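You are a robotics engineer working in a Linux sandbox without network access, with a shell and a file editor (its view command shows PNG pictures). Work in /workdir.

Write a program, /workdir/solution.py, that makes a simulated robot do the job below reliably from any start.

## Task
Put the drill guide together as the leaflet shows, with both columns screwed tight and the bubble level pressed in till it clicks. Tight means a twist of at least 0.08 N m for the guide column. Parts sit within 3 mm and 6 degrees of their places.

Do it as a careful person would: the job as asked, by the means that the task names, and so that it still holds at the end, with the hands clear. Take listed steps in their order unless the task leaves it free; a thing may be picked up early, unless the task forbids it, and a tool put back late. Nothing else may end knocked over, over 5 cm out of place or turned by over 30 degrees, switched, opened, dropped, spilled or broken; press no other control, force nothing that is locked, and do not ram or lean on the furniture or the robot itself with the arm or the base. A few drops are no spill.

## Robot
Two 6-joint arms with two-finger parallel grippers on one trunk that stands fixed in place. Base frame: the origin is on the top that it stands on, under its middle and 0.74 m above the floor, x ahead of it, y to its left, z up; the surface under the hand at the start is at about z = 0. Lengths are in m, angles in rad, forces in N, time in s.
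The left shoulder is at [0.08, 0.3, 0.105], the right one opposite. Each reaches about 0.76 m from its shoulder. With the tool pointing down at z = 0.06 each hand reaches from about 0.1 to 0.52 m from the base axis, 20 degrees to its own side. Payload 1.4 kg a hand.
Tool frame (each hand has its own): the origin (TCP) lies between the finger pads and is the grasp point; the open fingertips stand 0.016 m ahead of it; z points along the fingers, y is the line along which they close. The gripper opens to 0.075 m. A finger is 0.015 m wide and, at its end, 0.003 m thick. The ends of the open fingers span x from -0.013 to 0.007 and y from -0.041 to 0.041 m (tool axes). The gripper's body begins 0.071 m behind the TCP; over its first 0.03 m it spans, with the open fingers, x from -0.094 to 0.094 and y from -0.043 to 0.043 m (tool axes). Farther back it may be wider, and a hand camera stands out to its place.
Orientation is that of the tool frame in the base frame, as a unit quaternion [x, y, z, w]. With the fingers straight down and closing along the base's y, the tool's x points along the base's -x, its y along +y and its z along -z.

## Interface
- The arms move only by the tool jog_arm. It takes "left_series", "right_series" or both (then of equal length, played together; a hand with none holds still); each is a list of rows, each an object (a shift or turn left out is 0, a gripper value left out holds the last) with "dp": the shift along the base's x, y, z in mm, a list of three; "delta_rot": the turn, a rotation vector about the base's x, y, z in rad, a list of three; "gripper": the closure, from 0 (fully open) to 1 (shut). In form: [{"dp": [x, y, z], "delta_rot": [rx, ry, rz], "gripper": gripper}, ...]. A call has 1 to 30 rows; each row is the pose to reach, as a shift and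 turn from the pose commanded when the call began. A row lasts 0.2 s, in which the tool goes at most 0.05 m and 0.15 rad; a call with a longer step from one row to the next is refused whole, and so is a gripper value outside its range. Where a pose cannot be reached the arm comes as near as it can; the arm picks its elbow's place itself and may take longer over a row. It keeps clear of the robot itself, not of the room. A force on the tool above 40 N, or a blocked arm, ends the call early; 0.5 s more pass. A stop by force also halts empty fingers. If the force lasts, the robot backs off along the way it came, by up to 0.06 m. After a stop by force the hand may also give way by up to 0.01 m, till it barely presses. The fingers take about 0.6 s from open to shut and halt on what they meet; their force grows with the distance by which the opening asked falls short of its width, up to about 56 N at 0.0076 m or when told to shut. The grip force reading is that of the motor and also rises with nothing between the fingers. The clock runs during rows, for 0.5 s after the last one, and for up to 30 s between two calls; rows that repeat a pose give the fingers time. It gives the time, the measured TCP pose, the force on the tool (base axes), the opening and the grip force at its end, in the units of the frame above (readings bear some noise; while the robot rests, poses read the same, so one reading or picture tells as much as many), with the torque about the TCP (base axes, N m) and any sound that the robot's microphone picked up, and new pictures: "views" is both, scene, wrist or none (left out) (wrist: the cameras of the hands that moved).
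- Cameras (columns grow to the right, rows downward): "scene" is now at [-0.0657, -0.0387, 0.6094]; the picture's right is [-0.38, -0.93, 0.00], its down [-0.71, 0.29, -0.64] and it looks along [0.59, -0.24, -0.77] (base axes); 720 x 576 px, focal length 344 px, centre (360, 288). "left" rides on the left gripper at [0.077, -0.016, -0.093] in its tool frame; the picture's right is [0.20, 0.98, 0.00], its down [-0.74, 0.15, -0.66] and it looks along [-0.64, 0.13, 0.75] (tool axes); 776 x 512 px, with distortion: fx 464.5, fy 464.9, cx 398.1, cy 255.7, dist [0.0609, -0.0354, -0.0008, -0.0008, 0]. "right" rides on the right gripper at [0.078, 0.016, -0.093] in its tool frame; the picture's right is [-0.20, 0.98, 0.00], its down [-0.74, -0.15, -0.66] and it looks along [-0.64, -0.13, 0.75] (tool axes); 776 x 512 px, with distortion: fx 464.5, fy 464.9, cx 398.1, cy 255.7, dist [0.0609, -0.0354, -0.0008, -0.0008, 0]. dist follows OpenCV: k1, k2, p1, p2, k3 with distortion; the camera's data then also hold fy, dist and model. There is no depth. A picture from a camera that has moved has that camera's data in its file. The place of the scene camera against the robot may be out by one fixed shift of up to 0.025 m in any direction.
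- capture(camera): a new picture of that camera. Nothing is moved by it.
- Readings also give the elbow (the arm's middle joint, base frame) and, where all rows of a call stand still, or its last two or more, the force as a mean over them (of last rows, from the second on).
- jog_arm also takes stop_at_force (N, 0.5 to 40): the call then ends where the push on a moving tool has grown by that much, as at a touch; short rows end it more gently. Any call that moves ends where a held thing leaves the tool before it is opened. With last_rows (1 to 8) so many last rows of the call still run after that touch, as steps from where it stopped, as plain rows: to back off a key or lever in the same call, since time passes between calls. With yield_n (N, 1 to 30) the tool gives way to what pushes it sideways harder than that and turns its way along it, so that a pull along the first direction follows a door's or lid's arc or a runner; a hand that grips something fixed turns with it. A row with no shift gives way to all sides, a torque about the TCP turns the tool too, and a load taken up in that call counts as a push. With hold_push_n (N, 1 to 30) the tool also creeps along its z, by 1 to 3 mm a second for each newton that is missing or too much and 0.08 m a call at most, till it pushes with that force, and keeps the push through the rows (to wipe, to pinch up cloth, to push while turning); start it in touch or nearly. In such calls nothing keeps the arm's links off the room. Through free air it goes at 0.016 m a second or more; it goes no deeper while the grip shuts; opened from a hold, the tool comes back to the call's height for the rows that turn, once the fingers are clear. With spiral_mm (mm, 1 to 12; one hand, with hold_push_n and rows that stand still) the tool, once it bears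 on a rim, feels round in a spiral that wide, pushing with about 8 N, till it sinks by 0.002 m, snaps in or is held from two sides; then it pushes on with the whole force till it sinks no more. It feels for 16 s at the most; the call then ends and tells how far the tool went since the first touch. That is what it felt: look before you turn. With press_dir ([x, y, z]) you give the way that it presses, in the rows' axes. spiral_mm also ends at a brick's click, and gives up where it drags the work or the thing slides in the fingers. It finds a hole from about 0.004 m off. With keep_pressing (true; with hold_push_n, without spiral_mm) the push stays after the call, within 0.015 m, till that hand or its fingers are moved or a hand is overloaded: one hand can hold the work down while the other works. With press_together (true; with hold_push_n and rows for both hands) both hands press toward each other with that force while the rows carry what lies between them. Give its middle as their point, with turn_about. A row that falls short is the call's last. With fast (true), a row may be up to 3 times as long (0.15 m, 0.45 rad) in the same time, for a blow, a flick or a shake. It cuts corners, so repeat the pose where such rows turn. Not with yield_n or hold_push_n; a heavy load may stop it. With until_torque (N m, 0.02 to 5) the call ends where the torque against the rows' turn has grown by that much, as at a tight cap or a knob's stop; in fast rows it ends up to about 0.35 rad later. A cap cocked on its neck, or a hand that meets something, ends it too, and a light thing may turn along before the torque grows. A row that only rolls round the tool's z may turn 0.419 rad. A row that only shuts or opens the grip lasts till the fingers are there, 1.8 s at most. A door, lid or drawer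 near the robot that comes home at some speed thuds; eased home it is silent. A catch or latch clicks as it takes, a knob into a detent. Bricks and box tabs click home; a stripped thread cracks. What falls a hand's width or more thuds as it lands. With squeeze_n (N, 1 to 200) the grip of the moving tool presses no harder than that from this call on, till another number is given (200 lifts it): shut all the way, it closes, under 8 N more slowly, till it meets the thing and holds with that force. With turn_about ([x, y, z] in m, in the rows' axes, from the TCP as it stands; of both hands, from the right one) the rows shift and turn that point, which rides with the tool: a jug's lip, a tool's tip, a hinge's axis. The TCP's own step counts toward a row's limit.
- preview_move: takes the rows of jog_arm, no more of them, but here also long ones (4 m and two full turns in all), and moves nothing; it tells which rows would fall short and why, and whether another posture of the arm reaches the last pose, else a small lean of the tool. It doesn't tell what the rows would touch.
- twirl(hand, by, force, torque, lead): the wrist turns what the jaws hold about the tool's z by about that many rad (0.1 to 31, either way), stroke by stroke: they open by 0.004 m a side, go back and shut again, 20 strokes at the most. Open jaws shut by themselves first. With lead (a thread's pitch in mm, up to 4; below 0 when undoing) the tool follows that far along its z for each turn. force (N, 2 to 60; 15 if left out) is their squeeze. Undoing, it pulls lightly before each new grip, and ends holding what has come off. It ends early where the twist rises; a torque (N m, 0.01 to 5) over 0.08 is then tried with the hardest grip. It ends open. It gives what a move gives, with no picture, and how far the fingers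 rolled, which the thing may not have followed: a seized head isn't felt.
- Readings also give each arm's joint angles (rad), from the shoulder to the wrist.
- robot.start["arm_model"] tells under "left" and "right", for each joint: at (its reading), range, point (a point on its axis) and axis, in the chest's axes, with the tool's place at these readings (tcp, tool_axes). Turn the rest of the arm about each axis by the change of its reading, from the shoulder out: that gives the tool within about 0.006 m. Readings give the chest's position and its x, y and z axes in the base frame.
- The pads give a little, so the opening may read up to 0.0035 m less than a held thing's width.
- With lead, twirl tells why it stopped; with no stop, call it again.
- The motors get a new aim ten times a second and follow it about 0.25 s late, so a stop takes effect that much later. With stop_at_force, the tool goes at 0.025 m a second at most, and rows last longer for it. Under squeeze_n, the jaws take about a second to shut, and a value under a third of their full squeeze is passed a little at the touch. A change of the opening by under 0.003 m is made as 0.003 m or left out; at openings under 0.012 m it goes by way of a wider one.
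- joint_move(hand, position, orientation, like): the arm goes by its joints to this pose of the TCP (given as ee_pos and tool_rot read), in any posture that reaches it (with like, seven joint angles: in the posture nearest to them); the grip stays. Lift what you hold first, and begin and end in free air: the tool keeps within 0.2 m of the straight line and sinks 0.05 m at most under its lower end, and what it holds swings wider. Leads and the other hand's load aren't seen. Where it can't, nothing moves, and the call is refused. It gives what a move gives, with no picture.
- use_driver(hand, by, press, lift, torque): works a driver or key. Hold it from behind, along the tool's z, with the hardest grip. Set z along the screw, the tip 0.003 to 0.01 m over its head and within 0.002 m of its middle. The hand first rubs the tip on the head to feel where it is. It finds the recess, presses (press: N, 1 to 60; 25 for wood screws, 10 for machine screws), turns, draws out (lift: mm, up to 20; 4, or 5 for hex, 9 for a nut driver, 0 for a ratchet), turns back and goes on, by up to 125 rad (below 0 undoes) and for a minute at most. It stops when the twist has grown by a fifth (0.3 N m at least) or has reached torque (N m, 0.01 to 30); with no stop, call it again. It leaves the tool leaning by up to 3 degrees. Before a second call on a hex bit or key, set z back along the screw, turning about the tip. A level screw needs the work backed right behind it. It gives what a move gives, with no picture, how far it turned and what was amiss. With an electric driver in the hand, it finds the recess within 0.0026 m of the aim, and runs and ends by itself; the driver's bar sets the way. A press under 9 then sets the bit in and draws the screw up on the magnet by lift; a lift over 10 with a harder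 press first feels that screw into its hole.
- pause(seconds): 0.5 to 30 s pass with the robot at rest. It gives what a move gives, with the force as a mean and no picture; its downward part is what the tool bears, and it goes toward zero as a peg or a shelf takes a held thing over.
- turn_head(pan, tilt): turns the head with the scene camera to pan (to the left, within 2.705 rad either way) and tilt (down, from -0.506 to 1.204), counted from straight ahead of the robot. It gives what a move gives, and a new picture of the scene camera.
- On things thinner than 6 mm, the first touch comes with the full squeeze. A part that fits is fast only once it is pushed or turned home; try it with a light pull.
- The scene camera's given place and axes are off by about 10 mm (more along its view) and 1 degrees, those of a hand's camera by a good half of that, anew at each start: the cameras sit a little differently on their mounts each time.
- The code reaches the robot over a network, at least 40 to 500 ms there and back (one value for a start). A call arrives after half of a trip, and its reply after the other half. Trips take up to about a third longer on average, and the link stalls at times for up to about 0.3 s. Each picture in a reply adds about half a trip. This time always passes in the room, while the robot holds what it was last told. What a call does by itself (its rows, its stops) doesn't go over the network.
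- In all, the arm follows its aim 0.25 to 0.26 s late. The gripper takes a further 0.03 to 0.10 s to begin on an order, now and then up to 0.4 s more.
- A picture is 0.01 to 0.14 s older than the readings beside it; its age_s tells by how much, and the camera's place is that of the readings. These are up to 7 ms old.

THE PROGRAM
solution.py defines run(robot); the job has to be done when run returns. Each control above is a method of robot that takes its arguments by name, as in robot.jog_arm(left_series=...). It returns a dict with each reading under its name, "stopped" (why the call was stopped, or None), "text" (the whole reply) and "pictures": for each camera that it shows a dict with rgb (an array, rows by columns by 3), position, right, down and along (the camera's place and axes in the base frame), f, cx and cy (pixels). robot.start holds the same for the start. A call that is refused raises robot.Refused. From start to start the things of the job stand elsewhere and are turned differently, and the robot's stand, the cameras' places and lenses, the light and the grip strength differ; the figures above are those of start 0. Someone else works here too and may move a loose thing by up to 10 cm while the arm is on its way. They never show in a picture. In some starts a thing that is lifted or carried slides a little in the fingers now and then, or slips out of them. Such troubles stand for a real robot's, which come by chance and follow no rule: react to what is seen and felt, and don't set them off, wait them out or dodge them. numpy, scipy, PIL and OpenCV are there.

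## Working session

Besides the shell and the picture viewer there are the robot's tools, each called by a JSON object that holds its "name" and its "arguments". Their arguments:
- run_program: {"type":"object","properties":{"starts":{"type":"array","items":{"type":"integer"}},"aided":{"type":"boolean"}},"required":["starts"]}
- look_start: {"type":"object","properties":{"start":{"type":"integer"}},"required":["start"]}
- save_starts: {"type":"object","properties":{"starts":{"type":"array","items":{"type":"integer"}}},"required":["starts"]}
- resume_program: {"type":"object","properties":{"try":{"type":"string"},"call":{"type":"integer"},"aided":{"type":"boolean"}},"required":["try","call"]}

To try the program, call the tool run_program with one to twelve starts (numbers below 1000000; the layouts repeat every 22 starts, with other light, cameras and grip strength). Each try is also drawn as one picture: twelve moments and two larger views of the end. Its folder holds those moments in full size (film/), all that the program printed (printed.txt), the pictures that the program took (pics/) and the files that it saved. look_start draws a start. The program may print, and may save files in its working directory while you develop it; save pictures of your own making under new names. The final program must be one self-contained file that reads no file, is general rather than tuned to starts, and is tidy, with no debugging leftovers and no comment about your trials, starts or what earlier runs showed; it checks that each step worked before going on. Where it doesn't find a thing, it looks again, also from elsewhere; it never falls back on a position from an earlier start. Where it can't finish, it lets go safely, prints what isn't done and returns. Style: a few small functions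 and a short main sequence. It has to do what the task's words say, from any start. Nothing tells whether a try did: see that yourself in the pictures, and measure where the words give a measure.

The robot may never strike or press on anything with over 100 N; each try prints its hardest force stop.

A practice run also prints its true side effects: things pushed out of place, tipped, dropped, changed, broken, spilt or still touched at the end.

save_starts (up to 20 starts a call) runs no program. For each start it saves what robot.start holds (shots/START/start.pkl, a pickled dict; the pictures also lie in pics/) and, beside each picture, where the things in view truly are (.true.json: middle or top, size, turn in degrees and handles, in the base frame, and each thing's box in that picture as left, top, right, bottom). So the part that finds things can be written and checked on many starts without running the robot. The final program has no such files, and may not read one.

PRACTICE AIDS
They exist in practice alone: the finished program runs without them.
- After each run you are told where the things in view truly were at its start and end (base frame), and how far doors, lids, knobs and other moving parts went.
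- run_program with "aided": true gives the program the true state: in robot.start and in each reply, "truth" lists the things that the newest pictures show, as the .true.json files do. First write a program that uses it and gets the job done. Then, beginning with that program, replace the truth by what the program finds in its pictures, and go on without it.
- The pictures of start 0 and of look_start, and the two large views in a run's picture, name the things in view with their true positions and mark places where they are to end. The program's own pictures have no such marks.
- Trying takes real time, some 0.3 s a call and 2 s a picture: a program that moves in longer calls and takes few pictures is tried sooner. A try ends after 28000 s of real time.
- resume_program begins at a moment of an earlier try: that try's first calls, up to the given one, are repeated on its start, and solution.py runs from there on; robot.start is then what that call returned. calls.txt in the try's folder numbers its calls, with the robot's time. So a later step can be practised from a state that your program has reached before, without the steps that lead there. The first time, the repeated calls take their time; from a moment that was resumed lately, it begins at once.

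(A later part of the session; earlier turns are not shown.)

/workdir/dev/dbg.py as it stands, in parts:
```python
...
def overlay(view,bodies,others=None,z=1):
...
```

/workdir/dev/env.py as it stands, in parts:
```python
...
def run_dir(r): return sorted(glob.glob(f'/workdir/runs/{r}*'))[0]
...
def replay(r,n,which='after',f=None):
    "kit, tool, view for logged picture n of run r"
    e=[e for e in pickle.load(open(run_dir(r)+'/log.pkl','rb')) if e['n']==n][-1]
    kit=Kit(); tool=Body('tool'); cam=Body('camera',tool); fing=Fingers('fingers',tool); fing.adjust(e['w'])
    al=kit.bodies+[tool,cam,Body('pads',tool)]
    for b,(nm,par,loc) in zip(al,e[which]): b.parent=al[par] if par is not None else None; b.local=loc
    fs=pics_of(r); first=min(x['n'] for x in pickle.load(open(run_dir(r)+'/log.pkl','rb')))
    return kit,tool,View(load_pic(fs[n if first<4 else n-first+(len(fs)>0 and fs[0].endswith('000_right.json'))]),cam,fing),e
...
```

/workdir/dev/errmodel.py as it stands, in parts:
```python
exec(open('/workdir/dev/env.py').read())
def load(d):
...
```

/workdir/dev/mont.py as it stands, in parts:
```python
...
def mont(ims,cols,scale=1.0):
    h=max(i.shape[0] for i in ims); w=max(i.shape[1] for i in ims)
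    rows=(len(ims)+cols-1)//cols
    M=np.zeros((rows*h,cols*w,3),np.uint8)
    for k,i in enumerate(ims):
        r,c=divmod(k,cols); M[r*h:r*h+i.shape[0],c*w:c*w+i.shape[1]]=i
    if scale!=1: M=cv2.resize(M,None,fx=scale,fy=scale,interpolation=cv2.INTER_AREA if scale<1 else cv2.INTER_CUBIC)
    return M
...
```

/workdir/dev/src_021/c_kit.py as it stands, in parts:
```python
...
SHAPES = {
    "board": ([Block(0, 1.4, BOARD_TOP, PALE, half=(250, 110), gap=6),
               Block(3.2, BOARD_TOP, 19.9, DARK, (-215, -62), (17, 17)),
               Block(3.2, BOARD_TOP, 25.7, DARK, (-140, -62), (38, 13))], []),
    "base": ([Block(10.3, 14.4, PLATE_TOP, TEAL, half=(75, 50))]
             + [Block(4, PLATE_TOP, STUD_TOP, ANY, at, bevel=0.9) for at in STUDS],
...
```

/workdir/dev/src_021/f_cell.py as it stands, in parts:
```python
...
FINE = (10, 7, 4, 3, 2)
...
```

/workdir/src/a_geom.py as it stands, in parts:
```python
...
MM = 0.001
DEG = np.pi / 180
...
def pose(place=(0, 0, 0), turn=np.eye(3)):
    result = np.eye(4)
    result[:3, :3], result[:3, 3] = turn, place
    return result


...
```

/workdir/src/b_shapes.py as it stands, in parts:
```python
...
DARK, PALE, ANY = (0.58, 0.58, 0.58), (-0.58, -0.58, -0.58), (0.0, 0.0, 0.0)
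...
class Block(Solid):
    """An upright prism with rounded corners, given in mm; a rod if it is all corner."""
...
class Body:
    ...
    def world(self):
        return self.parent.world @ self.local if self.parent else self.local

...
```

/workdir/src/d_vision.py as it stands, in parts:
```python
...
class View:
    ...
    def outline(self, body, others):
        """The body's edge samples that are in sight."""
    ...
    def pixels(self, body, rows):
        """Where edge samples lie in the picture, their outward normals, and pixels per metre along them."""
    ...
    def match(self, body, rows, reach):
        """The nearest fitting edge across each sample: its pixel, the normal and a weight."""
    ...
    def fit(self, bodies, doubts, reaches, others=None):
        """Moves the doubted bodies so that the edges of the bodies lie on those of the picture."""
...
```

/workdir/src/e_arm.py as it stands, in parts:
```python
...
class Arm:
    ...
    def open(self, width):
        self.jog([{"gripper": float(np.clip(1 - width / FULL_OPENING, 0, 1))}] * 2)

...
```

View /tmp/m.png

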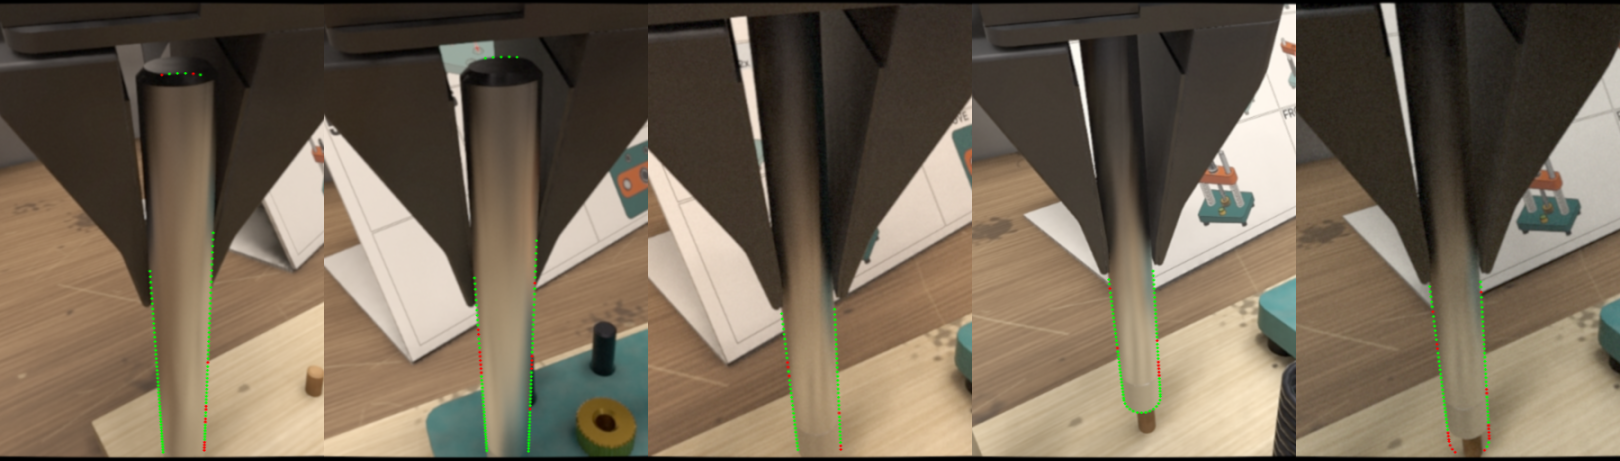

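```bash
cd /workdir && cat > /tmp/t1.py <<'EOF'
exec(open('/workdir/dev/env.py').read())
SHAPES['column']=([Block(8,0,148.4,ANY,gap=2),Block(6.3,148.4,150.2,ANY,gap=2)],[])
def score(v,col,kit):
    rows=v.outline(col,kit.bodies); px,n,_=v.pixels(col,rows); f,_,w=v.match(col,rows,2); e=np.abs(((f-px)*n).sum(1))
    top=rows[:,2]>0.148
    return (w*(e<1.2))[top].sum(),top.sum(),((w*(e<1.2))-.5).sum()
def trial(r,n,n0):
    kit,tool,v,e=replay(r,n); col=[b for b in kit.bodies if b.parent and b.parent.name=='pads'][0]; pads=col.parent
    k0,_,_,_=replay(r,n0); g=[b for b in k0.bodies if b.parent and b.parent.name=='pads'][0].parent.local
    out=[]; best=-99
    for d in (0,6,12,18,24,32,40,50):
        pads.local=g; col0=col.local; col.local=col0@pose((0,0,-d*MM))
        v.fit([col],{pads:np.array([4*MM,.25*MM,4*MM,.5*DEG,6*DEG,.5*DEG])},(24,16)+FINE,kit.bodies)
        s=score(v,col,kit)
        out.append(f"{d}:{s[0]:.0f}/{s[1]} S{s[2]:.0f} z{col.world[2,3]/MM+75:.0f} |")
        if s[2]>best: best=s[2]; im=overlay(v,[col],kit.bodies)
        col.local=col0
    print(r,n,*out,[ (x['centre'][2]*1000,x['tilt']) for x in e['truth'] if 'column' in x['name']])
    return im
ims=[trial('021_start2',113,113),trial('021_start2',114,113)]
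for r in ('021_start0','021_start12','019_start9','019_start6','019_start8','021_start14','021_start18'):
    L=pickle.load(open(run_dir(r)+'/log.pkl','rb')); ns=[e['n'] for e in L if any(x[0]=='column' and x[1]==len(e['after'])-1 for x in e['after'])]
    ims.append(trial(r,ns[0],ns[0])); trial(r,ns[1],ns[0])
cv2.imwrite('/tmp/m.png',mont([i[:,270:500] for i in ims],9,0.8))
EOF
python /tmp/t1.py
```

```text
021_start2 113 0:0/0 S29 z110 | 6:3/18 S23 z106 | 12:14/27 S28 z101 | 18:11/18 S1 z96 | 24:1/29 S16 z88 | 32:1/29 S15 z80 | 40:4/40 S13 z70 | 50:2/48 S7 z60 | [(100.0, 8), (117.0, 0)]
021_start2 114 0:0/0 S23 z148 | 6:3/17 S17 z142 | 12:6/20 S16 z140 | 18:6/23 S16 z135 | 24:3/26 S9 z132 | 32:1/27 S10 z117 | 40:0/32 S7 z111 | 50:2/43 S-1 z98 | [(137.0, 7), (117.0, 0)]
021_start0 79 0:0/0 S12 z110 | 6:0/0 S14 z105 | 12:3/14 S8 z98 | 18:10/31 S2 z93 | 24:8/30 S9 z87 | 32:6/32 S4 z77 | 40:6/33 S2 z70 | 50:8/36 S4 z61 | [(87.0, 0), (111.0, 1)]
021_start0 80 0:0/0 S21 z151 | 6:0/0 S22 z144 | 12:1/8 S17 z138 | 18:8/30 S14 z130 | 24:6/30 S12 z127 | 32:8/31 S13 z117 | 40:7/33 S10 z109 | 50:6/35 S10 z100 | [(87.0, 0), (148.0, 1)]
021_start12 82 0:0/0 S22 z111 | 6:0/0 S21 z110 | 12:0/23 S-2 z98 | 18:1/30 S-4 z91 | 24:0/28 S-5 z85 | 32:1/31 S-9 z76 | 40:3/31 S-6 z71 | 50:2/32 S-8 z61 | [(87.0, 0), (110.0, 1)]
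021_start12 83 0:0/0 S22 z149 | 6:0/0 S24 z148 | 12:2/28 S-0 z137 | 18:3/30 S-1 z130 | 24:4/33 S-4 z126 | 32:8/35 S-1 z119 | 40:4/31 S-8 z111 | 50:4/32 S-7 z103 | [(87.0, 0), (149.0, 1)]
019_start9 85 0:0/0 S22 z110 | 6:0/0 S24 z110 | 12:0/0 S13 z98 | 18:9/24 S6 z92 | 24:9/29 S5 z85 | 32:6/31 S2 z77 | 40:9/32 S5 z69 | 50:7/33 S1 z61 | [(87.0, 0), (110.0, 1)]
019_start9 86 0:0/0 S18 z152 | 6:0/0 S18 z151 | 12:0/0 S12 z140 | 18:7/16 S10 z134 | 24:10/29 S8 z126 | 32:10/29 S6 z119 | 40:10/31 S6 z109 | 50:13/34 S7 z99 | [(87.0, 0), (150.0, 2)]
019_start6 79 0:0/0 S13 z111 | 6:0/0 S8 z104 | 12:0/0 S8 z98 | 18:6/17 S7 z92 | 24:8/35 S-3 z86 | 32:7/36 S-2 z78 | 40:11/38 S-1 z68 | 50:11/40 S-0 z59 | [(87.0, 0), (110.0, 1)]
019_start6 80 0:0/0 S12 z151 | 6:0/0 S10 z149 | 12:0/0 S6 z138 | 18:10/34 S1 z131 | 24:10/36 S-1 z125 | 32:8/36 S-3 z116 | 40:14/43 S-7 z109 | 50:14/44 S-0 z100 | [(87.0, 0), (150.0, 2)]
019_start8 75 0:0/0 S14 z110 | 6:0/0 S13 z108 | 12:6/16 S11 z101 | 18:10/32 S-4 z92 | 24:13/34 S-5 z88 | 32:9/33 S-4 z78 | 40:10/35 S-3 z71 | 50:10/35 S-5 z61 | [(87.0, 0), (110.0, 1)]
019_start8 76 0:0/0 S31 z148 | 6:0/0 S33 z147 | 12:12/35 S10 z135 | 18:11/30 S18 z128 | 24:14/30 S18 z127 | 32:14/33 S15 z117 | 40:9/35 S13 z108 | 50:12/36 S12 z99 | [(87.0, 0), (148.0, 1)]
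021_start14 75 0:0/0 S27 z111 | 6:0/0 S28 z111 | 12:0/0 S16 z97 | 18:2/12 S13 z94 | 24:3/27 S4 z84 | 32:4/27 S5 z79 | 40:4/28 S2 z74 | 50:4/31 S3 z63 | [(87.0, 0), (111.0, 1)]
021_start14 76 0:0/0 S32 z148 | 6:0/0 S31 z148 | 12:0/0 S19 z135 | 18:1/13 S11 z130 | 24:4/27 S5 z121 | 32:3/27 S4 z115 | 40:2/28 S0 z109 | 50:4/32 S1 z98 | [(87.0, 0), (147.0, 1)]
021_start18 75 0:0/0 S22 z112 | 6:11/13 S25 z107 | 12:12/35 S8 z103 | 18:7/32 S-5 z94 | 24:6/35 S-10 z88 | 32:3/35 S-5 z74 | 40:2/33 S-5 z69 | 50:4/33 S-3 z61 | [(87.0, 0), (111.0, 1)]
021_start18 76 0:0/0 S26 z151 | 6:22/22 S23 z144 | 12:9/34 S11 z141 | 18:2/32 S0 z130 | 24:4/32 S3 z123 | 32:3/32 S1 z116 | 40:5/34 S5 z110 | 50:8/34 S6 z102 | [(87.0, 0), (149.0, 1)]
```

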